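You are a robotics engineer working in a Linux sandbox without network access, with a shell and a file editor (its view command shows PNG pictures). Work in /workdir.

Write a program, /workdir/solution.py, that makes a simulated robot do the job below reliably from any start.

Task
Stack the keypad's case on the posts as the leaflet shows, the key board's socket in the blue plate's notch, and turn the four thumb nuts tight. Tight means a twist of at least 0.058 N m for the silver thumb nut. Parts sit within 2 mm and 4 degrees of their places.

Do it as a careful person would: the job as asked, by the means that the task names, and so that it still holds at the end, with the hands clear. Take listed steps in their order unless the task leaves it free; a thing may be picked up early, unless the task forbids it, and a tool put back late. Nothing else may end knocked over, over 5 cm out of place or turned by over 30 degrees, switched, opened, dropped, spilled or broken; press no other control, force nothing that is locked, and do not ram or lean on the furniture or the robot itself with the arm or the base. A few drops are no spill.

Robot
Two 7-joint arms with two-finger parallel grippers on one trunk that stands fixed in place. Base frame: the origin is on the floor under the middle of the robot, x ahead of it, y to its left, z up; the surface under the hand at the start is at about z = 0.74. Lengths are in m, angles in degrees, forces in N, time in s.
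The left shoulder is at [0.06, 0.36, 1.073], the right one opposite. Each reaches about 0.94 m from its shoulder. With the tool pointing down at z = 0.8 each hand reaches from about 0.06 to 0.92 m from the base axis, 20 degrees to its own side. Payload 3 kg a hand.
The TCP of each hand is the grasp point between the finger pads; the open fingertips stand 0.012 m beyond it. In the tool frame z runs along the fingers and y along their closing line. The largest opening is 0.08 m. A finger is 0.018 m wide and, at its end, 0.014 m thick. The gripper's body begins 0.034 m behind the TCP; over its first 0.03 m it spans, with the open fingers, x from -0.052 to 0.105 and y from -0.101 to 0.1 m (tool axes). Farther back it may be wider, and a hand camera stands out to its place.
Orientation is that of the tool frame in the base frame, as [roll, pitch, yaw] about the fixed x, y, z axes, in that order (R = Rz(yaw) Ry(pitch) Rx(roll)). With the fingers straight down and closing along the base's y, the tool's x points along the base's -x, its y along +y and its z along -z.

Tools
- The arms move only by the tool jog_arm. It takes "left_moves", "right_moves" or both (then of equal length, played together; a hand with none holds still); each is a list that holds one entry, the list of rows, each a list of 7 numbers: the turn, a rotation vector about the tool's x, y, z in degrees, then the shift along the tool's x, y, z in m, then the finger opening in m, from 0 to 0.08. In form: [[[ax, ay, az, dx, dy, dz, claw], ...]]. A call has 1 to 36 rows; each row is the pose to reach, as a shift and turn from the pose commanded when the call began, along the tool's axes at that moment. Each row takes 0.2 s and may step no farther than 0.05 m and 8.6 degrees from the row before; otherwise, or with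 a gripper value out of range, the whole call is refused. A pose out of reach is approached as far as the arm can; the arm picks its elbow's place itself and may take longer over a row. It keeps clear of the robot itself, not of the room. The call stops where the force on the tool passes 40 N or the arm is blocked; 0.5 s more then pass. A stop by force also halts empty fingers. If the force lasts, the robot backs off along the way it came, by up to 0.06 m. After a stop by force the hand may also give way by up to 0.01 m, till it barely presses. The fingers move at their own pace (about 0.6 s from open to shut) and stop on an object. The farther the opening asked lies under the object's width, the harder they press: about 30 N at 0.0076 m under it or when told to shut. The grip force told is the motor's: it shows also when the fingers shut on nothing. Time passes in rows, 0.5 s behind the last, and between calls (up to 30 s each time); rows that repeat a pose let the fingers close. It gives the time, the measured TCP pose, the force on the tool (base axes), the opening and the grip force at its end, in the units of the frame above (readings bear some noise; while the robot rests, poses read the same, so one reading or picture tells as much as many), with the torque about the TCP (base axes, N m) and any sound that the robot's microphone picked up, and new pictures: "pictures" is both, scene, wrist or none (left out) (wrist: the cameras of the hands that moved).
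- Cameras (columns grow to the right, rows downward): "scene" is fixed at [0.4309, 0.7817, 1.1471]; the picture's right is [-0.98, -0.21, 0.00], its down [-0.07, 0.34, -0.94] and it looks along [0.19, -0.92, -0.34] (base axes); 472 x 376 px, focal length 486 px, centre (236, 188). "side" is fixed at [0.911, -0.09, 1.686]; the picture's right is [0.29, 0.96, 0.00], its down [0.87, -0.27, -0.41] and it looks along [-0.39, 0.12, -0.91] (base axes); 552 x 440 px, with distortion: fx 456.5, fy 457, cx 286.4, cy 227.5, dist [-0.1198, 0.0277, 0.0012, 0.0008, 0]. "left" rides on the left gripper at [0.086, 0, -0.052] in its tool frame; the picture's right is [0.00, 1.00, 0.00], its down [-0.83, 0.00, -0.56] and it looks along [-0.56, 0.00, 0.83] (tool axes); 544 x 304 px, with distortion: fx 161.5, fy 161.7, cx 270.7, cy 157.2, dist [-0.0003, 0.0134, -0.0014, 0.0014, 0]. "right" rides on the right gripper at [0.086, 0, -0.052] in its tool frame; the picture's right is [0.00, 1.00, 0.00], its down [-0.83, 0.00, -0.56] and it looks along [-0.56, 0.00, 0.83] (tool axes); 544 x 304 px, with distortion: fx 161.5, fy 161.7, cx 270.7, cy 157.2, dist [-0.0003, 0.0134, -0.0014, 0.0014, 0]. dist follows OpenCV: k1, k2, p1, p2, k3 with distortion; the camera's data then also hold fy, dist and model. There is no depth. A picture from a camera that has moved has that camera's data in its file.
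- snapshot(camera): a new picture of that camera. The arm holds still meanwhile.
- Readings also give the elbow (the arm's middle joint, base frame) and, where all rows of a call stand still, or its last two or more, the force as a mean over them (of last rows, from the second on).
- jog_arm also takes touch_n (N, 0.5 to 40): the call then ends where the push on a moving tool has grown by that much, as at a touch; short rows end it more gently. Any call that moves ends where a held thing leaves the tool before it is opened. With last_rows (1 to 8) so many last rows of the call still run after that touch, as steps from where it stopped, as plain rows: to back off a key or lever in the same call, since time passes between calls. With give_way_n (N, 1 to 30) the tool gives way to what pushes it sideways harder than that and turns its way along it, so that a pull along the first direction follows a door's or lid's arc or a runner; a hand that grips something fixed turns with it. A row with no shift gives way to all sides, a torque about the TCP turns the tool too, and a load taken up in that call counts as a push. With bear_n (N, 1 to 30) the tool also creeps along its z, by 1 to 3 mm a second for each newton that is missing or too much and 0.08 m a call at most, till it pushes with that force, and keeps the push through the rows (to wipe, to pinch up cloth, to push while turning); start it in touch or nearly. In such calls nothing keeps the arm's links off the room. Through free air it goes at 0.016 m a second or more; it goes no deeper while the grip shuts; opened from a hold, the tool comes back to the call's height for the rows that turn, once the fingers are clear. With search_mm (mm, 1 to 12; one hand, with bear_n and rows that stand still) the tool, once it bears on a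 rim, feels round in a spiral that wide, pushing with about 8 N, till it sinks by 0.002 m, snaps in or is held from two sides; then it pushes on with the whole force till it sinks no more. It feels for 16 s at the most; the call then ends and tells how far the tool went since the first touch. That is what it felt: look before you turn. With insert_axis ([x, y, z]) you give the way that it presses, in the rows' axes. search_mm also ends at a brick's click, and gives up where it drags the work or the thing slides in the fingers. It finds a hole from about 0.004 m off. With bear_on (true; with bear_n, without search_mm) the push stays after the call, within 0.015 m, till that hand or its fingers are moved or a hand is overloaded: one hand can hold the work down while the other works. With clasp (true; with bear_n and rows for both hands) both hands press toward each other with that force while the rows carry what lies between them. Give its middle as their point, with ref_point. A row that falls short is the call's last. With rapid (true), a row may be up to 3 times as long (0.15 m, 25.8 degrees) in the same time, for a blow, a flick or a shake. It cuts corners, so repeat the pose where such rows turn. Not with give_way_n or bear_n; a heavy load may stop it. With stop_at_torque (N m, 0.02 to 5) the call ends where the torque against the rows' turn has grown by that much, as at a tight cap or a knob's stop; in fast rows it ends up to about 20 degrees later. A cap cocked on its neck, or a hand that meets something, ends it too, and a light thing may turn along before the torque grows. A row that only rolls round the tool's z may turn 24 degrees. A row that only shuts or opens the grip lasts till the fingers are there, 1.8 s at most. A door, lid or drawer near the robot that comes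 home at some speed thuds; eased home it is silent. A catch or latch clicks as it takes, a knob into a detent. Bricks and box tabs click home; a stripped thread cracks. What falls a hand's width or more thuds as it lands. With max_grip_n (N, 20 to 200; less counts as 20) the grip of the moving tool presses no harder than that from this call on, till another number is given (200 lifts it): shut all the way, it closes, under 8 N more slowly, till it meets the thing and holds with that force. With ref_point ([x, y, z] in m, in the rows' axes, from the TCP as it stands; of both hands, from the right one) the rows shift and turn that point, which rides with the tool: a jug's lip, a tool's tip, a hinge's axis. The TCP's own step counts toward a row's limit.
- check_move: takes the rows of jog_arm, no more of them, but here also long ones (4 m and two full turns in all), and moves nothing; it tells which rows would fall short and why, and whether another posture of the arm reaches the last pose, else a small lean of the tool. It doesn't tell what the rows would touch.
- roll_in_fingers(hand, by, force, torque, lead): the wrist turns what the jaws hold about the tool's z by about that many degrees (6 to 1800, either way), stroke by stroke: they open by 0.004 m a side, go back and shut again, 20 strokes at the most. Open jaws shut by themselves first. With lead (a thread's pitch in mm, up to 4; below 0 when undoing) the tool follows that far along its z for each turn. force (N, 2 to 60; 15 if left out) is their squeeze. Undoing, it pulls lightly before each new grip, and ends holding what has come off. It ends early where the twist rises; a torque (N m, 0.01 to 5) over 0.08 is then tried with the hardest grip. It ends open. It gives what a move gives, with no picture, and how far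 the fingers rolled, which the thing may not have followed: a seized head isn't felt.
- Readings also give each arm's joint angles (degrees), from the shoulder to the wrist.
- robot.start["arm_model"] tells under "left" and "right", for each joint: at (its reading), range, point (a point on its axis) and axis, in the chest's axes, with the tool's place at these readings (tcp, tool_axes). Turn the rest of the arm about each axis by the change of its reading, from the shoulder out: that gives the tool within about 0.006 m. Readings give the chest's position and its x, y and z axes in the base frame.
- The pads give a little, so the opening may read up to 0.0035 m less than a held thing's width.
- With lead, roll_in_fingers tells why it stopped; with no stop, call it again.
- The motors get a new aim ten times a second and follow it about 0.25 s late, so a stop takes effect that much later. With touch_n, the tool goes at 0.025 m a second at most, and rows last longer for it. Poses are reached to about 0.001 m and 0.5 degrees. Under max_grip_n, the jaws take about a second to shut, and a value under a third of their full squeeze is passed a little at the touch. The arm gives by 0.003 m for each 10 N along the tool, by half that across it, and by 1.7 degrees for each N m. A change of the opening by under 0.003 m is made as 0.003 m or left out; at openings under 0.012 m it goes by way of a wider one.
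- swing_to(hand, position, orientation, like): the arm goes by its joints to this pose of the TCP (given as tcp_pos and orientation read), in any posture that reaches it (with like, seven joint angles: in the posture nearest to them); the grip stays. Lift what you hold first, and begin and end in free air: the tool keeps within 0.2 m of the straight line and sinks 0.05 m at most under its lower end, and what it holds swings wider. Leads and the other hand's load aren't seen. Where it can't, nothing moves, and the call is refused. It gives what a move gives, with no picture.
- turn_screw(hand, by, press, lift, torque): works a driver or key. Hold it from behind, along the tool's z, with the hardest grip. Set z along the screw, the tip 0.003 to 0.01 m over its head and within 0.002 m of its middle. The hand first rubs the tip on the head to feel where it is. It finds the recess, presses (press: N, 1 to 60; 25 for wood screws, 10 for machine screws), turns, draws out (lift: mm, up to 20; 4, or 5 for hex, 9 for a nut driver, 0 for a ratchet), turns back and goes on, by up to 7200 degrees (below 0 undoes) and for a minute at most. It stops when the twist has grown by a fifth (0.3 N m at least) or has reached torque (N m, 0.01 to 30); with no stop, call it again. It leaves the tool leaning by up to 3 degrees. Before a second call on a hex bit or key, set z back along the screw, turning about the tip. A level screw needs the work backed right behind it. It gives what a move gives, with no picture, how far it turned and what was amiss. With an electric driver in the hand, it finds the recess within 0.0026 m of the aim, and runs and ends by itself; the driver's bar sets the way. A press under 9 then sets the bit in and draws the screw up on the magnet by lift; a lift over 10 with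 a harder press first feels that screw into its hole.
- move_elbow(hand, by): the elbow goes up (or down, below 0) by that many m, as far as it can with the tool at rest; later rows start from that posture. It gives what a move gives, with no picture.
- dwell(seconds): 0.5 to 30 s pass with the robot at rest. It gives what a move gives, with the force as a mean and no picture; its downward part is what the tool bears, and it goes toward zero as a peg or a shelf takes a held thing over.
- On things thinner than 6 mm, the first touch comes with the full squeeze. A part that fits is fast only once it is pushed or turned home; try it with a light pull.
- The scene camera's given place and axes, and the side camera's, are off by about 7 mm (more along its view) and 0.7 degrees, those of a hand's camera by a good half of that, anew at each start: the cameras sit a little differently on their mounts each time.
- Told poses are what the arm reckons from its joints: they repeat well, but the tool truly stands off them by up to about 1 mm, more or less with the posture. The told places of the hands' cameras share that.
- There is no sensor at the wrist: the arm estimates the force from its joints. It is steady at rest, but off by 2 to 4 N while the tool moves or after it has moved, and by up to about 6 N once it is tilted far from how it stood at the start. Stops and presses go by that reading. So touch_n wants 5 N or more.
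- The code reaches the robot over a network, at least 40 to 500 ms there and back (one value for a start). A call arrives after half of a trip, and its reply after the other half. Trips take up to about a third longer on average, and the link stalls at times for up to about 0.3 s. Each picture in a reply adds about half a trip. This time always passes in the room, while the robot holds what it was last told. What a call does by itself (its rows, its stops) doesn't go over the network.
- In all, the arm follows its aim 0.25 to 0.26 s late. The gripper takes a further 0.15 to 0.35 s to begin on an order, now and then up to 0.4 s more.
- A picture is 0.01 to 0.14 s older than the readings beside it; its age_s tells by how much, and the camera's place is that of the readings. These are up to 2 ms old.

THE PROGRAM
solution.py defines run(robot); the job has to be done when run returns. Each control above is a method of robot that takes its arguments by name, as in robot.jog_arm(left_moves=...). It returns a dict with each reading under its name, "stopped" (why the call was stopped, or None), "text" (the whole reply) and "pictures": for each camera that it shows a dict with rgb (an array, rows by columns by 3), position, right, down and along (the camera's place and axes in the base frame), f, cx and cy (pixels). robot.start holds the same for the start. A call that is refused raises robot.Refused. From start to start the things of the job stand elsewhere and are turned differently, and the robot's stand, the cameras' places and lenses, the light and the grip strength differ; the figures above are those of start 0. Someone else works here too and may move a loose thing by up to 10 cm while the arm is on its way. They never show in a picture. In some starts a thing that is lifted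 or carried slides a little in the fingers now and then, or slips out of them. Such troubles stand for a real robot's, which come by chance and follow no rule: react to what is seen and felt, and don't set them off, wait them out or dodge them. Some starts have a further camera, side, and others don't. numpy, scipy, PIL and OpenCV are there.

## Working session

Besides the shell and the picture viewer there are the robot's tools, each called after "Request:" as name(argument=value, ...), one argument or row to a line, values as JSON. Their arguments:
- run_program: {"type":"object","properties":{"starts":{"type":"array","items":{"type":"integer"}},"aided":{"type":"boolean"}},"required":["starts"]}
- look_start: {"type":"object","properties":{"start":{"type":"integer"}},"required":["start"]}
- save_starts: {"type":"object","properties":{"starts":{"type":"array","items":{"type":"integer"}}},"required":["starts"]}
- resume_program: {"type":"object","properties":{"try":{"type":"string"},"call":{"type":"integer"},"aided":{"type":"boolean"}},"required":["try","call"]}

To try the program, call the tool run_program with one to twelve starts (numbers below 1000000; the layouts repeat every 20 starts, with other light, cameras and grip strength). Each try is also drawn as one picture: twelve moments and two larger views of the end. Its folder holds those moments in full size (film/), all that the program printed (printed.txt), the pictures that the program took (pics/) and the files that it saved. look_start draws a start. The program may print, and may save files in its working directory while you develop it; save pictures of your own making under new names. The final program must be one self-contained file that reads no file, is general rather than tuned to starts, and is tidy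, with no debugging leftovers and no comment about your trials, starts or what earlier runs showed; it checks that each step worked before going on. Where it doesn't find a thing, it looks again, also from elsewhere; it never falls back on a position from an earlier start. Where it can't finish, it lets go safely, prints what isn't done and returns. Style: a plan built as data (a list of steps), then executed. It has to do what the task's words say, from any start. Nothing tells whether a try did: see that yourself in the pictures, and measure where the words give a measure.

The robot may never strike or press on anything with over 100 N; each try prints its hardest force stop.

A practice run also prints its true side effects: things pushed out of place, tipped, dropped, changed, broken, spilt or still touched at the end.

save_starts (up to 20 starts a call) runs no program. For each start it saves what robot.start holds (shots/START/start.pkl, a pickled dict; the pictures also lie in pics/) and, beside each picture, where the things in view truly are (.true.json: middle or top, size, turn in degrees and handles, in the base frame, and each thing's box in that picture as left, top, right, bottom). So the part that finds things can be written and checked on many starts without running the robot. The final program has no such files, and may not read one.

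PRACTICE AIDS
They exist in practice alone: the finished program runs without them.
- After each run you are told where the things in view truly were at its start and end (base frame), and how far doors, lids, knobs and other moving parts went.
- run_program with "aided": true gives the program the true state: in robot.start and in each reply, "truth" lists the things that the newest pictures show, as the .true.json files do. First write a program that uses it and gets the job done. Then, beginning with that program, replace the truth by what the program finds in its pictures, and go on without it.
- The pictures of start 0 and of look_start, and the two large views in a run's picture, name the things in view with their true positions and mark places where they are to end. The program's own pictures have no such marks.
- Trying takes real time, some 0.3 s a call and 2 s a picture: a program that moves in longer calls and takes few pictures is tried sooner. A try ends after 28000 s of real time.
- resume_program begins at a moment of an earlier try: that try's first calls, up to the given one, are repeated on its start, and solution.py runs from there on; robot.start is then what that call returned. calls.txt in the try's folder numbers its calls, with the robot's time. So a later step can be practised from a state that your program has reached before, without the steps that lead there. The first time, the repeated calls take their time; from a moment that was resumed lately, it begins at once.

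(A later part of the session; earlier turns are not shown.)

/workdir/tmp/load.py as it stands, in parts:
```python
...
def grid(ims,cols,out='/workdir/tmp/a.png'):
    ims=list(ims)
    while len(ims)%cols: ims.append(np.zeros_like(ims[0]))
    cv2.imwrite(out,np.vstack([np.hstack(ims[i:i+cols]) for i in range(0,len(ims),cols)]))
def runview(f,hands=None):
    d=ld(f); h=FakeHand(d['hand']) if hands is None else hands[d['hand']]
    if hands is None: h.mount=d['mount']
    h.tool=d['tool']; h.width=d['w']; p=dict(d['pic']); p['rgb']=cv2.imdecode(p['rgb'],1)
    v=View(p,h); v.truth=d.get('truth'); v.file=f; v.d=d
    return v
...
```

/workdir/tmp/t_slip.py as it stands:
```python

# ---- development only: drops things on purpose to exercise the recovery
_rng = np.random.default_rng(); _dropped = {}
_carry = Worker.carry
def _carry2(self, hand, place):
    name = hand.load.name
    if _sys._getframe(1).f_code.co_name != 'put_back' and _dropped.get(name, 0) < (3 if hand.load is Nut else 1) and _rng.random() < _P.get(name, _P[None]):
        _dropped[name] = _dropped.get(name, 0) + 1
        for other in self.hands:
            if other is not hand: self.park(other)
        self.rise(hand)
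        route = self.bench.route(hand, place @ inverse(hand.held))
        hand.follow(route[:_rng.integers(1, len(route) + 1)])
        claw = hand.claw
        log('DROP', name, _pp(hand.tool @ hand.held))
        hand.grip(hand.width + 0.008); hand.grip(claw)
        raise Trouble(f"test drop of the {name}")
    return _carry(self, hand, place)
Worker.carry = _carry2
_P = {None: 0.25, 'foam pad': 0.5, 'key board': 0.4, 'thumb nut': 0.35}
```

View /workdir/tmp/a.png

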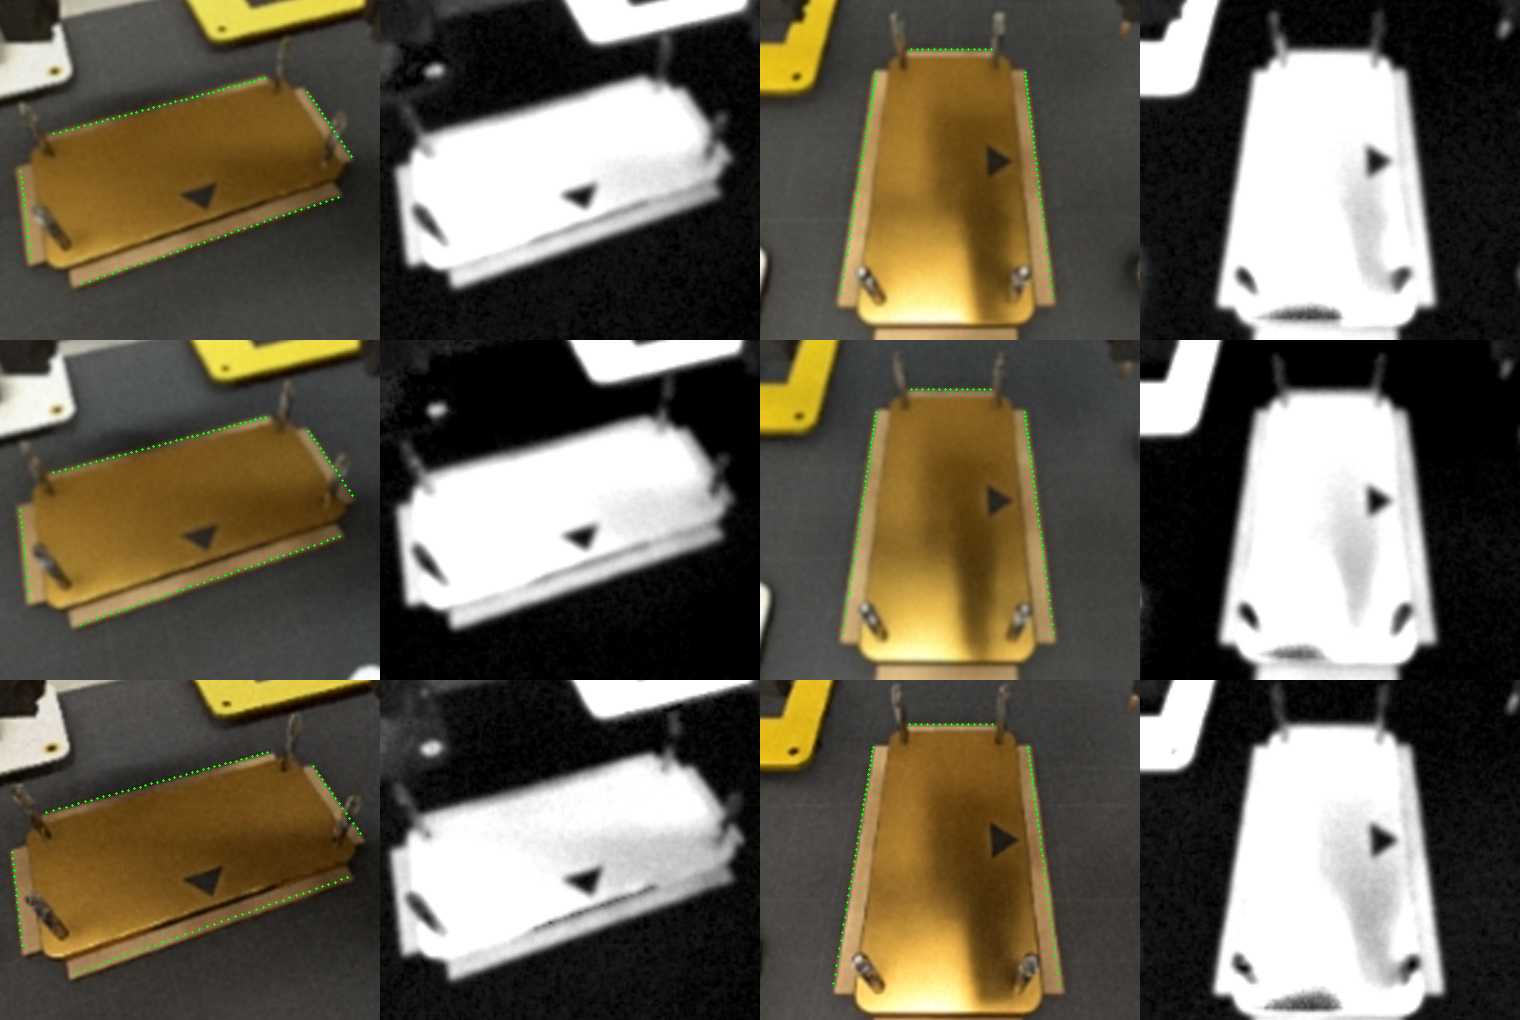

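```bash
cd /workdir/tmp; export OMP_NUM_THREADS=1 OPENBLAS_NUM_THREADS=1; for s in 60 64 66 78 63 73; do echo == $s; grep -v "\] fit " ../runs/021_start$s/log.txt | tac | awk '/DROP/{print; exit} {print}' | tac | grep -v "mark_ev" | head -7 | cut -c1-175; done; cat > t1.py <<'E'
from load import *
ims=[]
for s in (60,64,66,78,63,73):
    f=sorted(glob.glob(f'/workdir/runs/021_start{s}/v*.pkl'))
    for g in f[-2:]:
        v=runview(g); im=np.ascontiguousarray(v.rgb[::-1,::-1,::-1])[30:,92:-92]; im=cv2.resize(im,None,fx=1.1,fy=1.1); cv2.putText(im,str(s),(4,16),0,.6,(0,255,0)); ims.append(im)
grid(ims,4)
E
python3 t1.py
```

```text
== 60
[460s cpu49 v63] DROP green plate [685.91  49.79 801.07] yaw -0.4 tilt 0.1
Trouble, trying to stack the green plate: test drop of the green plate
[475s cpu50 v65] recognise green plate [691.22  44.9  769.71] yaw 4.4 tilt 42.4 true [693.  45. 770.] 5.0 44
[489s cpu56 v67] recognise green plate [691.54  44.84 769.03] yaw 4.3 tilt 42.7 true [693.  45. 770.] 5.0 44
Trouble, trying to stack the green plate: there is no clear grip on the green plate
[508s cpu68 v69] recognise green plate [691.4   44.87 768.98] yaw 4.1 tilt 42.6 true [693.  45. 770.] 5.0 44
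Trouble, trying to stack the green plate: there is no clear grip on the green plate
== 64
[652s cpu61 v95] DROP yellow plate [ 784.92 -170.16  803.66] yaw 0.2 tilt 0.5
Trouble, trying to stack the yellow plate: test drop of the yellow plate
[667s cpu62 v97] recognise yellow plate [ 785.18 -170.91  755.43] yaw 0.1 tilt 6.2 true [ 785. -172.  757.] 0.0 7
[679s cpu67 v99] recognise yellow plate [ 785.15 -170.9   755.79] yaw -0.1 tilt 7.6 true [ 785. -172.  757.] 0.0 7
[691s cpu74 v100] feel short 2.3 z 769.0 F [-2.2 -1.4  4.2]
Trouble, trying to stack the yellow plate: the fingers met something on their way down round the yellow plate
[700s cpu75 v102] recognise yellow plate [ 785.39 -170.9   755.23] yaw -0.3 tilt 10.6 true [ 785. -172.  756.] 0.0 11
== 66
[451s cpu58 v66] DROP green plate [615.06 127.89 793.53] yaw 0.3 tilt 0.3
Trouble, trying to stack the green plate: test drop of the green plate
[466s cpu59 v68] recognise green plate [615.49 128.37 754.22] yaw 0.8 tilt 8.8 true [615. 129. 755.] 0.0 8
[502s cpu111 v70] recognise green plate [615.44 128.4  754.33] yaw 0.7 tilt 8.1 true [615. 129. 755.] 0.0 8
Trouble, trying to stack the green plate: there is no clear grip on the green plate
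[561s cpu181 v72] recognise green plate [615.4  128.35 754.29] yaw 0.7 tilt 7.9 true [615. 129. 755.] 0.0 8
Trouble, trying to stack the green plate: there is no clear grip on the green plate
== 78
[285s cpu36 v40] DROP blue plate [ 742.37 -205.25  792.77] yaw 0.1 tilt 0.2
Trouble, trying to stack the blue plate: test drop of the blue plate
[300s cpu37 v42] recognise blue plate [ 742.15 -205.48  755.47] yaw 0.2 tilt 10.2 true [ 742. -206.  756.] 0.0 10
[318s cpu49 v44] recognise blue plate [ 742.37 -205.49  754.94] yaw 0.3 tilt 9.8 true [ 742. -206.  756.] 0.0 10
Trouble, trying to stack the blue plate: there is no clear grip on the blue plate
[351s cpu74 v46] recognise blue plate [ 742.4  -205.61  755.28] yaw 0.2 tilt 9.9 true [ 742. -206.  756.] 0.0 10
Trouble, trying to stack the blue plate: there is no clear grip on the blue plate
== 63
[499s cpu73 v83] DROP yellow plate [735.17  82.69 803.25] yaw 0.8 tilt 0.4
Trouble, trying to stack the yellow plate: test drop of the yellow plate
[513s cpu74 v85] recognise yellow plate [745.    81.26 773.59] yaw 2.9 tilt 57.7 true [747.  81. 774.] 2.0 58
[521s cpu78 v87] recognise yellow plate None true [747.  81. 774.] 2.0 58
Trouble, trying to stack the yellow plate: the yellow plate is no longer where it was
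[531s cpu81 v89] recognise yellow plate [745.17  81.27 772.37] yaw 2.6 tilt 58.0 true [747.  81. 774.] 2.0 58
[541s cpu84 v91] recognise yellow plate [745.32  81.03 773.51] yaw 3.0 tilt 57.6 true [747.  81. 774.] 2.0 58
== 73
[323s cpu57 v39] DROP foam pad [600.76 -30.35 803.25] yaw -0.2 tilt 0.3
Trouble, trying to stack the foam pad: test drop of the foam pad
[343s cpu60 v41] recognise foam pad [686.98  56.42 755.78] yaw 2.4 tilt 9.6 true [602. -30. 774.] -1.0 26
[373s cpu75 v43] recognise foam pad [688.29  58.62 754.56] yaw 0.5 tilt 10.3 true [602. -30. 774.] -1.0 26
Trouble, trying to stack the foam pad: there is no clear grip on the foam pad
[407s cpu101 v45] recognise foam pad [687.92  58.42 756.11] yaw -0.3 tilt 9.7 true [602. -30. 774.] -1.0 26
Trouble, trying to stack the foam pad: there is no clear grip on the foam pad
```

View /workdir/tmp/a.png

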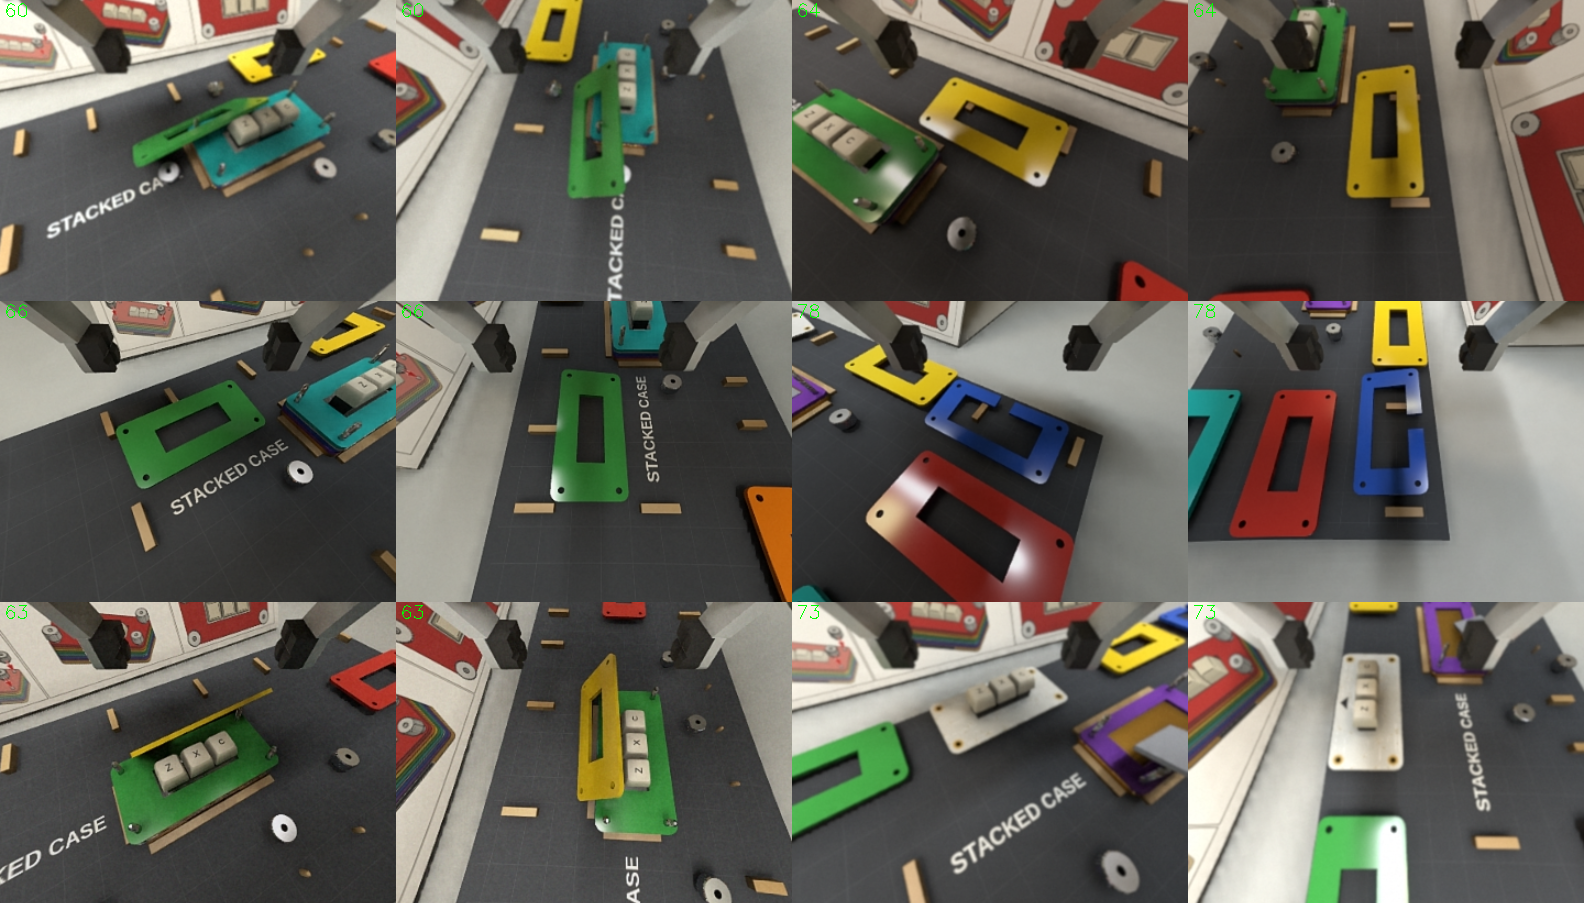

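```bash
cd /workdir/tmp; echo == 72; grep -v "\] fit " ../runs/021_start72/log.txt | awk '/recognise foam/{n++} n>=2' | head -12 | cut -c1-190; echo == 64; grep "key board\|see_load" ../runs/021_start64/log.txt | sed -n '3,14p' | cut -c1-190; echo == 68; grep -v "\] fit " ../runs/021_start68/log.txt | awk '/DROP foam/{f=1} f' | grep "DROP\|settle\|Trouble\|feel\|stopped\|pick\|nut_near\|nut_gap\|spot" | sed 's/the twist at the wrist rose to the torque asked for/TW/' | cut -c1-150 | head -70
```

```text
== 72
[234s cpu37 v37] recognise foam pad [434.18  54.3  757.46] yaw 0.4 tilt 0.3 true [434.  54. 758.] 0.0 0
[240s cpu38 v38]   stopped: stopped in row 3 (right hand): the held thing left the tool; the commanded pose is now the measured one
Trouble, trying to stack the foam pad: the fingers closed to 19.8 mm at the foam pad
[254s cpu40 v40] recognise foam pad [419.07 161.35 757.25] yaw 0.6 tilt 10.2 true [ 420. -480.  990.] 0.0 0
[272s cpu52 v42] recognise foam pad [612.62 -17.   763.1 ] yaw -27.3 tilt 11.5 true [ 420. -480.  990.] 0.0 0
Trouble, trying to stack the foam pad: the foam pad has moved
[291s cpu59 v45] recognise foam pad [647.48  81.52 748.79] yaw -89.5 tilt 15.1 true [ 420. -480.  741.] 0.0 0
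[321s cpu81 v47] recognise foam pad [649.54  79.32 747.64] yaw -90.7 tilt 14.1 true [ 420. -480.  741.] 0.0 0
Trouble, trying to stack the foam pad: there is no clear grip on the foam pad
[364s cpu122 v49] recognise foam pad None true [ 420. -480.  741.] 0.0 0
Trouble, trying to stack the foam pad: the foam pad is no longer where it was
[373s cpu123 v51] recognise foam pad [586.9  160.97 754.76] yaw 0.2 tilt 20.3 true [ 420. -480.  741.] 0.0 0
== 64
[237s cpu31 v34] see_load held [ 0.66 -1.2  10.03] [-126.82  126.79   -0.3 ] -> [719.32 -99.75 778.87] yaw -0.0 tilt 0.8 true [ 718. -100.  780.] 0.0 0
[278s cpu35 v40] see_load held [-17.36   0.14   8.77] [-126.68  127.15    0.3 ] -> [ 717.64 -100.14  804.03] yaw 0.0 tilt 0.6 true [ 718. -101.  805.] 0.0 0
[296s cpu35 v44] recognise key board [802.   -10.17 757.64] yaw 0.2 tilt 0.7 true [802. -11. 768.] 0.0 0
[306s cpu36 v45] pick key board right width 55.5 at [802.   -10.05 757.45] yaw 0.2 tilt 0.4 pinch [ 0.    0.   17.96] yaw 0 lean [  0. -23.] goal [718.24 -98.69 763.4 ] yaw 0.1 tilt 0.0
[311s cpu36 v46] fit key board [717.8  -98.75 803.32] yaw 0.2 tilt 0.3 sup 0.44 n 114
Trouble, trying to stack the key board: the key board is not seen in the fingers
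[328s cpu37 v48] recognise key board [803.04 -10.29 757.36] yaw -0.0 tilt 1.4 true [803. -11. 768.] 0.0 0
[336s cpu37 v50] recognise key board [802.92 -10.1  757.69] yaw 0.1 tilt 0.5 true [803. -11. 768.] 0.0 0
[346s cpu38 v51] pick key board right width 55.5 at [802.93 -10.05 757.56] yaw 0.1 tilt 0.4 pinch [ 0.    0.   17.96] yaw -0 lean [ -0. -24.] goal [718.24 -98.69 763.4 ] yaw 0.1 tilt 0.0
[351s cpu38 v52] fit key board [717.1  -98.57 803.35] yaw 0.4 tilt 0.5 sup 0.53 n 115
Trouble, trying to stack the key board: the key board is not seen in the fingers
[370s cpu39 v54] recognise key board [803.58 -11.18 757.18] yaw 0.1 tilt 0.4 true [803. -12. 768.] 0.0 0
== 68
[223s cpu40 v33] DROP foam pad [583.74 102.4  796.18] yaw -0.2 tilt 0.6
Trouble, trying to stack the foam pad: test drop of the foam pad
[250s cpu43 v38] pick foam pad left width 24.4 at [584.78 103.28 756.97] yaw -0.3 tilt 0.3 pinch [ 0.   0.  10.2] yaw -90 lean [0. 0.] goal [668.05  -
[271s cpu43 v41] feel short 14.1 z 771.8 F [-1.6  2.1  9.2]
[272s cpu43 v41] settle foam pad True stack [668.05  -1.1  750.2 ] yaw -0.3 tilt 0.0 true [668.  -2. 758.] 0.0 0
[295s cpu47 v45] pick blue plate right width 53.1 at [ 751.1  -231.58  756.43] yaw 0.5 tilt 1.7 pinch [  0. -18.   9.] yaw 90 lean [1. 2.] goal [667.4
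[327s cpu48 v48] settle blue plate True stack [667.49  -0.03 749.5 ] yaw 0.4 tilt 0.0 true [668.   0. 761.] 0.0 0
[346s cpu49 v51] pick key board left width 17.2 at [707.46 117.18 754.14] yaw 95.3 tilt 4.3 pinch [ 0.  0. 19.] yaw 5 lean [-0. -4.] goal [668.05  -1.
[355s cpu49 v52] feel short 20.6 z 802.2 F [-0.2 -1.1  1. ]
[367s cpu49 v55] settle key board True stack [667.98   0.13 750.2 ] yaw -0.3 tilt 0.0 true [668.   0. 773.] 0.0 0
[384s cpu51 v58] pick teal plate right width 53.1 at [ 583.49 -231.55  756.35] yaw 0.4 tilt 0.7 pinch [0. 0. 9.] yaw 90 lean [ 1. -0.] goal [667.49  -
[402s cpu52 v61] settle teal plate True stack [667.85   0.56 749.5 ] yaw 0.3 tilt 0.0 true [668.   1. 766.] 0.0 0
[424s cpu57 v64] pick green plate left width 52.9 at [752.09 230.72 757.11] yaw -0.2 tilt 0.6 pinch [0. 0. 9.] yaw -90 lean [0. 1.] goal [667.98   0.1
[441s cpu57 v67] settle green plate True stack [667.74   0.38 750.2 ] yaw -0.6 tilt 0.0 true [668.   0. 769.] 0.0 0
[466s cpu65 v70] pick yellow plate right width 52.9 at [751.45 -89.57 755.8 ] yaw 0.5 tilt 1.6 pinch [ 0.   0.  10.5] yaw 91 lean [0. 2.] goal [667.85
[474s cpu65 v71] feel short 8.0 z 791.6 F [-1.7  0.3  0. ]
[478s cpu65 v72] feel short 8.6 z 792.2 F [ 0.3 -0.3  0.8]
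[490s cpu66 v75] settle yellow plate True stack [667.85  -0.46 749.5 ] yaw 0.2 tilt 0.0 true [668.   0. 772.] 0.0 0
[508s cpu67 v78] pick orange plate left width 53.3 at [584.05 230.9  757.22] yaw -0.2 tilt 0.1 pinch [0. 0. 9.] yaw -90 lean [0. 0.] goal [667.74   0.
[512s cpu67 v78] DROP orange plate [620.57 128.2  793.22] yaw -0.3 tilt 0.1
Trouble, trying to stack the orange plate: test drop of the orange plate
[552s cpu82 v83] pick orange plate left width 53.1 at [621.06 127.97 750.49] yaw -0.3 tilt 0.2 pinch [ 0.  18.  12.5] yaw -90 lean [ 0. -0.] goal [667
[567s cpu83 v86] settle orange plate True stack [668.14   0.36 750.2 ] yaw -0.7 tilt 0.0 true [668.   0. 775.] 0.0 0
[584s cpu84 v89] pick red plate right width 52.9 at [ 667.26 -231.86  756.89] yaw 0.4 tilt 0.1 pinch [0. 0. 9.] yaw 90 lean [-0.  0.] goal [667.85  -0
[598s cpu84 v92] settle red plate True stack [667.61  -0.4  749.5 ] yaw 0.1 tilt 0.0 true [668.   0. 778.] 0.0 0
[616s cpu85 v96] settle red plate True stack [668.05   0.29 750.2 ] yaw -0.6 tilt 0.0 true [668.   0. 778.] 0.0 0
[634s cpu85 v100] settle red plate True stack [667.58  -0.41 749.5 ] yaw 0.0 tilt 0.0 true [668.   0. 778.] 0.0 0
[652s cpu86 v104] nut_near 0.59 [ 671.41 -116.33  757.85] tilt 0 az 0 true t0 err [-0.59 -0.33 -0.35]
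[660s cpu87 v104] pick thumb nut right width 15.1 at [ 671.41 -116.33  757.85] yaw 0.0 tilt 0.0 pinch [ 0.  -0.  12.5] yaw 160 lean [ 0. -0.] goal [68
[665s cpu87 v104] DROP thumb nut [679.61 -33.56 807.95] yaw -34.5 tilt 0.2
Trouble, trying to put on nut 1 and turn it tight: test drop of the thumb nut
[684s cpu87 v104] nut_gap bare
[700s cpu93 v107] spot_nuts 0.46 [683. -38. 789.] t51 | 0.14 [649. -48. 787.] t51 | 0.12 [661. -19. 788.] t90 | 0.11 [858.  18. 749.] t90 | 0.09 [666.
[725s cpu94 v111] nut_near 0.34 [683.41 -38.08 788.12] tilt 51 az -60 true t45 err [-0.45 -0.6   0.74]
[733s cpu94 v111] pick thumb nut right width 14.9 at [683.41 -38.08 788.12] yaw -60.0 tilt 51.0 pinch [-7.17 -0.   10.24] yaw 120 lean [14.  8.] goal 
[761s cpu96 v115] nut_near 0.60 [ 709.29 -141.81  757.85] tilt 0 az 0 true t0 err [-0.71  0.19 -0.35]
[772s cpu96 v115] pick thumb nut right width 15.1 at [ 709.29 -141.81  757.85] yaw 0.0 tilt 0.0 pinch [-0.  -0.  12.5] yaw 20 lean [0. 0.] goal [687.5
[780s cpu96 v115] feel short 3.9 z 802.1 F [-1.3 -0.9 -0.2]
[796s cpu96 v115] nut_gap 2.5
[971s cpu96 v115]   stopped: TW
[984s cpu96 v115]   stopped: TW
[988s cpu96 v115]   stopped: stopped in row 3 (left hand): the torque grew by the amount asked; the commanded pose is now the measured one
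[998s cpu96 v115] nut_gap -1.6
[1018s cpu98 v119] nut_near 0.64 [ 629.41 -121.58  757.85] tilt 0 az 0 true t0 err [-0.59 -0.58 -0.35]
[1029s cpu98 v119] pick thumb nut right width 15.1 at [ 629.41 -121.58  757.85] yaw 0.0 tilt 0.0 pinch [-0.  -0.  12.5] yaw 20 lean [-0. -0.] goal [68
[1036s cpu98 v119] feel short 4.1 z 802.5 F [-2.1 -1.3 -0.5]
[1045s cpu98 v119] nut_gap 3.0
[1216s cpu98 v119]   stopped: TW
[1229s cpu98 v119]   stopped: TW
[1233s cpu98 v119]   stopped: stopped in row 4 (right hand): the torque grew by the amount asked; the commanded pose is now the measured one
[1244s cpu98 v119] nut_gap -1.4
[1260s cpu100 v123] nut_near 0.58 [583.66 -28.33 757.85] tilt 0 az 0 true t0 err [-0.34 -0.33 -0.35]
[1270s cpu100 v123] pick thumb nut right width 15.1 at [583.66 -28.33 757.85] yaw 0.0 tilt 0.0 pinch [-0.  -0.  12.5] yaw 80 lean [ 0. -0.] goal [647.
[1274s cpu100 v123] DROP thumb nut [615.7   10.04 801.25] yaw 5.0 tilt 0.2
Trouble, trying to put on nut 3 and turn it tight: test drop of the thumb nut
[1293s cpu100 v123] nut_gap bare
[1306s cpu106 v126] spot_nuts 0.25 [608.   9. 758.] t51 | 0.16 [670.  20. 789.] t51 | 0.13 [667. 116. 759.] t90 | 0.07 [674. -21. 788.] t90 | 0.09 [85
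[1331s cpu108 v130] nut_near 0.14 [613.16  12.42 757.85] tilt 0 az 0 true t0 err [ 0.16 -0.58 -0.35]
[1350s cpu109 v134] nut_near 0.09 [592.41   0.42 759.52] tilt 51 az 20 true t0 err [-22.2  -13.17   2.14]
[1432s cpu145 v150] spot_nuts 0.25 [ 428. -357.  747.] t90 | 0.14 [685. -50. 788.] t0 | 0.13 [561. 282. 749.] t51 | 0.11 [ 429. -179.  748.] t90 | 0.0
[1480s cpu147 v154] nut_near 0.01 [ 435.41 -345.58  747.42] tilt 51 az 100 true t0 err [-252.29 -297.27  -38.96]
[1499s cpu148 v158] nut_near 0.38 [687.16 -50.83 787.15] tilt 0 az 0 true t0 err [-0.84 -0.83 -0.05]
[1507s cpu148 v158] pick thumb nut right width 14.9 at [687.16 -50.83 787.15] yaw 0.0 tilt 0.0 pinch [ 0.  -0.  12.5] yaw 160 lean [0. 0.] goal [647.5
[1511s cpu148 v158]   stopped: stopped in row 5 (right hand): the held thing left the tool; the commanded pose is now the measured one
Trouble, trying to put on nut 3 and turn it tight: the right hand did not arrive: stopped in row 5 (right hand): the held thing left the tool; the com
[1527s cpu148 v158] nut_gap bare
[1543s cpu157 v161] spot_nuts 0.25 [677. -19. 783.] t180 | 0.29 [676.  -0. 783.] t180 | 0.30 [676.  18. 787.] t0 | 0.17 [610.  15. 759.] t0 | 0.10 [70
[1570s cpu158 v165] nut_near 0.15 [677.41 -18.83 788.82] tilt 51 az -15 true t4 err [-21.24  29.61  -0.56]
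[1590s cpu160 v169] nut_near 0.15 [675.41  -1.58 788.12] tilt 51 az 110 true t4 err [-21.01  44.81  -1.26]
[1611s cpu161 v173] nut_near 0.15 [677.16  17.92 786.72] tilt 51 az 145 true t4 err [-16.44 -33.06  -2.66]
```

```bash
cd /workdir; wc -l src/*.py tmp/debug.py tmp/t_slip.py; cat src/a_base.py src/b_vision.py
```

```text
   95 src/a_base.py
  211 src/b_vision.py
  174 src/c_parts.py
  114 src/d_nuts.py
   86 src/e_hand.py
  107 src/f_bench.py
  101 src/g_grips.py
  427 src/h_job.py
  156 src/i_nuts.py
   27 src/z_plan.py
   76 tmp/debug.py
   20 tmp/t_slip.py
 1594 total
from itertools import product

import cv2
import numpy as np
from scipy.spatial.transform import Rotation

MM = 0.001
UP = np.array([0.0, 0.0, 1.0])


class Trouble(Exception):
    """A step did not work; the message says what was seen or felt."""


# ---------------------------------------------------------------- poses (4 x 4 matrices)

def pose(position=(0, 0, 0), rotation=np.eye(3)):
    matrix = np.eye(4)
    matrix[:3, :3], matrix[:3, 3] = rotation, position
    return matrix


def shift(x=0.0, y=0.0, z=0.0):
    return pose((x, y, z))


def turn(axis, degrees):
    return pose(rotation=Rotation.from_euler(axis, degrees, degrees=True).as_matrix())


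def twist(six):
    """A shift in m followed by a rotation vector in radians, as a pose."""
    return pose(six[:3], cv2.Rodrigues(np.asarray(six[3:6], float))[0])


def inverse(matrix):
    back = matrix[:3, :3].T
    return pose(-back @ matrix[:3, 3], back)


def apply(matrix, points):
    return np.asarray(points) @ matrix[:3, :3].T + matrix[:3, 3]


def moved(matrix, position):
    return pose(position, matrix[:3, :3])


def raised(matrix, height):
    return shift(z=height) @ matrix


def unit(vectors):
    return vectors / (np.linalg.norm(vectors, axis=-1, keepdims=True) + 1e-12)


def wrap(degrees):
    return (degrees + 180) % 360 - 180


def heading(vector):
    return np.degrees(np.arctan2(vector[1], vector[0]))


def angle(a, b):
    return np.degrees(np.arccos(np.clip(unit(a) @ unit(b), -1, 1)))


def rotation_vector(matrix):
    return Rotation.from_matrix(matrix[:3, :3]).as_rotvec(degrees=True)


def between(a, b, share):
    step = inverse(a) @ b
    return a @ twist(share * np.r_[step[:3, 3], np.radians(rotation_vector(step))])


def gap(a, b):
    """Distance in m and angle in degrees between two poses."""
    return np.linalg.norm(a[:3, 3] - b[:3, 3]), np.linalg.norm(rotation_vector(inverse(a) @ b))


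DOWN = turn("y", 180)


def tool_pose(position, yaw=0.0, pitch=0.0):
    """Fingers down; at yaw 0 the camera looks along +x, and a positive pitch raises the camera."""
    return pose(position) @ turn("z", yaw) @ turn("y", pitch) @ DOWN


def yaw_and_lean(tool):
    """Splits a tool pose into its turn about the vertical and the lean that is left."""
    quaternion = Rotation.from_matrix((tool @ DOWN)[:3, :3]).as_quat()
    yaw = np.degrees(2 * np.arctan2(quaternion[2], quaternion[3]))
    return yaw, rotation_vector(tool @ DOWN @ turn("z", -yaw))


# ---------------------------------------------------------------- boxes

def box(x, y, z):
    """A box from its three ranges in mm, as (middle, half sizes) in m."""
    low, high = np.array([x, y, z], float).T * MM
    return (low + high) / 2, abs(high - low) / 2


def finger_boxes(opening):
    half = opening / 2 / MM
    return [box(x, (side * half, side * (half + thick)), z) for side in (1, -1)
            for x, thick, z in (((-9, 9), 14, (-6, 12)), ((-10, 10), 21, (-14, -6)), ((-11, 11), 27, (-46, -14)))]


HAND_BOXES = [box((-24, 24), (-101, 101), (-100, -40)), box((-52, 0), (-25, 25), (-100, -45)),
              box((72, 100), (-14, 14), (-70, -36)), box((0, 105), (-14, 14), (-100, -58))]


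def box_distance(points, boxes):
    """The distance of each point from the nearest box; below zero inside one."""
    beyond = np.array([abs(points - middle) - half for middle, half in boxes])
    return (np.linalg.norm(np.maximum(beyond, 0), axis=2) + np.minimum(beyond.max(axis=2), 0)).min(axis=0)


def box_points(middle, half, spacing=4 * MM):
    """Points spread over a box's faces."""
    grid = np.stack(np.meshgrid(*[np.linspace(-1, 1, int(2 * h / spacing) + 2) for h in half]), -1).reshape(-1, 3)
    return middle + half * grid[abs(grid).max(axis=1) == 1]


def box_hides(eye, points, middle, half):
    """Which points lie behind the box, seen from the eye."""
    sight = points - eye + 1e-12
    crossings = np.array([(middle + side * half - eye) / sight for side in (1, -1)])
    enters, leaves = crossings.min(axis=0).max(axis=1), crossings.max(axis=0).min(axis=1)
    return (enters < leaves) & (enters < 1) & (leaves > 0)


# ---------------------------------------------------------------- pictures

CAMERA_MOUNT = shift(0.086, 0, -0.052) @ turn("y", -34.2) @ turn("z", 90)


class View:
    """One picture of a hand's camera, with the hand as it stood."""

    def __init__(self, picture, hand):
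        self.hand = hand
        axes = np.column_stack([picture[axis] for axis in ("right", "down", "along")])
        told = pose(picture["position"], Rotation.from_matrix(axes).as_matrix())
        self.tool = between(hand.tool, told @ inverse(CAMERA_MOUNT), 0.5)
        self.own_solids = [(self.tool, (middle, half + 1.5 * MM)) for middle, half in finger_boxes(hand.width) + HAND_BOXES[:1]]
        self.focal = np.array([picture["f"], picture.get("fy", picture["f"])])
        self.centre = np.array([picture["cx"], picture["cy"]])
        self.lens = np.array(picture.get("dist", np.zeros(5)), float)
        self.rgb = np.ascontiguousarray(picture["rgb"])
        self.size = np.array(self.rgb.shape[1::-1])

    @property
    def camera(self):
        return self.tool @ self.hand.mount

    def pixels(self, local):
        """Where points, given in the camera's frame, lie in the picture."""
        x, y = (np.clip(local[..., i] / np.maximum(local[..., 2], 1e-4), -3, 3) for i in (0, 1))
        k1, k2, p1, p2, k3 = self.lens
        r2 = x * x + y * y
        gain = 1 + r2 * (k1 + r2 * (k2 + r2 * k3))
        bent = [x * gain + 2 * p1 * x * y + p2 * (r2 + 2 * x * x), y * gain + p1 * (r2 + 2 * y * y) + 2 * p2 * x * y]
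        return np.stack(bent, -1) * self.focal + self.centre

    def project(self, points):
        return self.pixels(apply(inverse(self.camera), points))

    def shows(self, points, solids=()):
        """Which points lie in the picture and are hidden neither by the hand nor by the given (pose, box) pairs."""
        pixels = self.project(points)
        shown = np.all((pixels > 4) & (pixels < self.size - 5), axis=1)
        eye = self.camera[:3, 3]
        for frame, solid in self.own_solids + list(solids):
            back = inverse(frame)
            shown &= ~box_hides(apply(back, eye), apply(back, points), *solid)
        return shown

    def uncovered(self, solids):
        """An image that is 1 where neither the hand nor any of the (pose, box) pairs is seen, and 0 elsewhere."""
        image = np.ones(self.rgb.shape[:2], np.float32)
        image[[0, -1]] = image[:, [0, -1]] = 0
        for frame, (middle, half) in self.own_solids + list(solids):
            local = apply(inverse(self.camera) @ frame, box_points(middle, half + 0.7 * MM, spacing=0.02))
            local = local[local[:, 2] > 0.3 * np.linalg.norm(local, axis=1)]
            if len(local):
                cv2.fillConvexPoly(image, cv2.convexHull(np.round(self.pixels(local)).astype(np.int32)), 0)
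        return image

    def colours(self):
        return self.rgb.astype(np.float32)


def sample(image, pixels):
    """The image's values at pixel places of any array shape."""
    flat = pixels.reshape(-1, pixels.shape[-2], 2).astype(np.float32)
    values = cv2.remap(image, flat, None, cv2.INTER_LINEAR, borderMode=cv2.BORDER_REPLICATE)
    return values.reshape(pixels.shape[:-1] + image.shape[2:])


def tint(view, hue, tolerance):
    """How strongly each pixel has a hue, in grey levels."""
    hsv = cv2.cvtColor(view.colours(), cv2.COLOR_RGB2HSV)
    return hsv[..., 1] * hsv[..., 2] * np.exp(-0.5 * (wrap(hsv[..., 0] - hue) / tolerance) ** 4)


def whiteness(view):
    return view.colours().min(axis=2)


# ---------------------------------------------------------------- fitting outlines to pictures

def polygon(corners, height, spacing=2.5, trim=1.5):
    """Edge samples (place, direction, outward normal) of a polygon given anticlockwise in mm; clockwise makes a hole."""
    samples = []
    for a, b in zip(corners, np.roll(corners, -1, axis=0)):
        length, (dx, dy) = np.linalg.norm(b - a), unit(b - a)
        for t in np.linspace(trim, length - trim, max(2, int((length - 2 * trim) / spacing) + 1)):
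            samples.append([np.r_[a + t * np.array([dx, dy]), height] * MM, (dx, dy, 0), (dy, -dx, 0)])
    return np.array(samples)


def rectangle(width, length):
    return np.array([[1, 1], [-1, 1], [-1, -1], [1, -1]]) * [width / 2, length / 2]


def circle(x, y, height, radius, count, side=1):
    """Edge samples of a disc, or with side -1 of a hole."""
    turns = np.arange(count) * 2 * np.pi / count
    out = np.column_stack([np.cos(turns), np.sin(turns), 0 * turns])
    return np.stack([(out * radius + [x, y, height]) * MM, np.cross(UP, out), side * out], axis=1)


class Sighting:
    """A shape in a view: finds the shape's edges in the picture near where a pose puts them. Where a side face shows,
    the light decides whether its upper or its lower edge stands out, so an edge may lie anywhere on that face."""

    def __init__(self, shape, view, solids=()):
        self.shape, self.view, self.solids = shape, view, list(solids)
        self.image = shape.paint(view)

    def mark(self, local, reach):
        view, place = self.view, self.view.camera @ local
        edges, faces = self.shape.outline(inverse(local)[:3, 3])
        shown = view.shows(apply(place, edges[:, 0]), self.solids + [(place, b) for b in self.shape.blocks])
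        edges, half_down = edges[shown], faces[shown, None] * -UP / 2
        self.points, self.sides, self.found = edges[:, 0] + half_down, edges[:, 2], np.zeros(len(edges), bool)
        self.marks, self.normals, self.slack = np.zeros((len(edges), 2)), np.zeros((len(edges), 2)), np.zeros(len(edges))
        if not len(edges):
            return
        pixels, ahead, outside, lower = (view.pixels(apply(local, self.points + step))
                                         for step in (0, edges[:, 1] * 0.1 * MM, edges[:, 2] * 0.1 * MM, half_down))
        along = unit(ahead - pixels)
        normals = along[:, ::-1] * [1, -1]
        self.normals = normals * np.sign(np.sum(normals * (outside - pixels), axis=1, keepdims=True))
        self.slack = abs(np.sum((lower - pixels) * normals, axis=1))
        span = reach + min(np.ceil(self.slack.max()), 6) + 1.5
        offsets = np.arange(-span, span + 0.1, 0.5)
        lines = pixels[:, None] + self.normals[:, None] * offsets[:, None]
        profile = np.mean([sample(self.image, lines + along[:, None] * side) for side in (-1, 0, 1)], axis=0)
        fall = profile[:, :-4] - profile[:, 4:]
        if fall.ndim == 3:
            fall = np.linalg.norm(fall, axis=2)
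        offsets, rows = offsets[3:-3], np.arange(len(edges))
        beyond = np.maximum(abs(offsets) - self.slack[:, None], 0) / reach
        peaks = np.where((fall[:, 1:-1] >= fall[:, :-2]) & (fall[:, 1:-1] > fall[:, 2:]) & (beyond <= 1), fall[:, 1:-1], 0)
        best = np.argmax(peaks * np.exp(-0.7 * beyond ** 2), axis=1)
        before, at, after = (fall[rows, best + i] for i in range(3))
        found = offsets[best] + np.clip(0.25 * (before - after) / np.minimum(before - 2 * at + after, -1e-6), -0.25, 0.25)
        self.marks = pixels + self.normals * found[:, None]
        self.found = peaks[rows, best] > max(self.shape.faintest, 0.2 * np.percentile(peaks[rows, best], 75))

    def misses(self, local, glow):
        """How far, in pixels, each found edge lies outside the outline."""
        outside = np.sum((self.marks - self.view.pixels(apply(local, self.points))) * self.normals, axis=1) - glow
        return (outside - 0.85 * np.clip(outside, -self.slack, self.slack))[self.found]


def align(sightings, arrange, spread, reaches):
    """Robust least squares on the edges. arrange(numbers) gives each sighting's shape in its camera's frame; the
    numbers start at zero and are expected within spread. One more number is the glow that makes bright faces look too
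    large. Tells the numbers, the share of the outline that is borne out both across and along, and how much shows."""
    spread = np.r_[spread, 0.3]
    numbers = np.zeros(len(spread))

    def residuals(trial):
        values = trial * spread
        return np.concatenate([s.misses(local, values[-1]) for s, local in zip(sightings, arrange(values[:-1]))])

    for reach in reaches:
        for sighting, local in zip(sightings, arrange((numbers * spread)[:-1])):
            sighting.mark(local, reach)
        errors = residuals(numbers)
        slopes = np.column_stack([(residuals(numbers + step) - errors) / 0.01 for step in np.eye(len(numbers)) * 0.01])
        change, scale = np.zeros(len(numbers)), max(0.5, reach / 4)
        for _ in range(4):
            weights = 1 / (1 + ((errors + slopes @ change) / scale) ** 2) / (2 * scale) ** 2
            normal = slopes.T @ (slopes * weights[:, None]) + np.eye(len(numbers))
            change = -np.linalg.solve(normal, slopes.T @ (weights * errors) + numbers)
        numbers = numbers + change
    sides = np.concatenate([s.sides[:, :2] for s in sightings]) ** 2
    agreed = sides[np.concatenate([s.found for s in sightings])][abs(residuals(numbers)) < 0.8]
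    return (numbers * spread)[:-1], np.sqrt(np.prod(agreed.sum(axis=0) / (sides.sum(axis=0) + 0.1))), len(sides)
```

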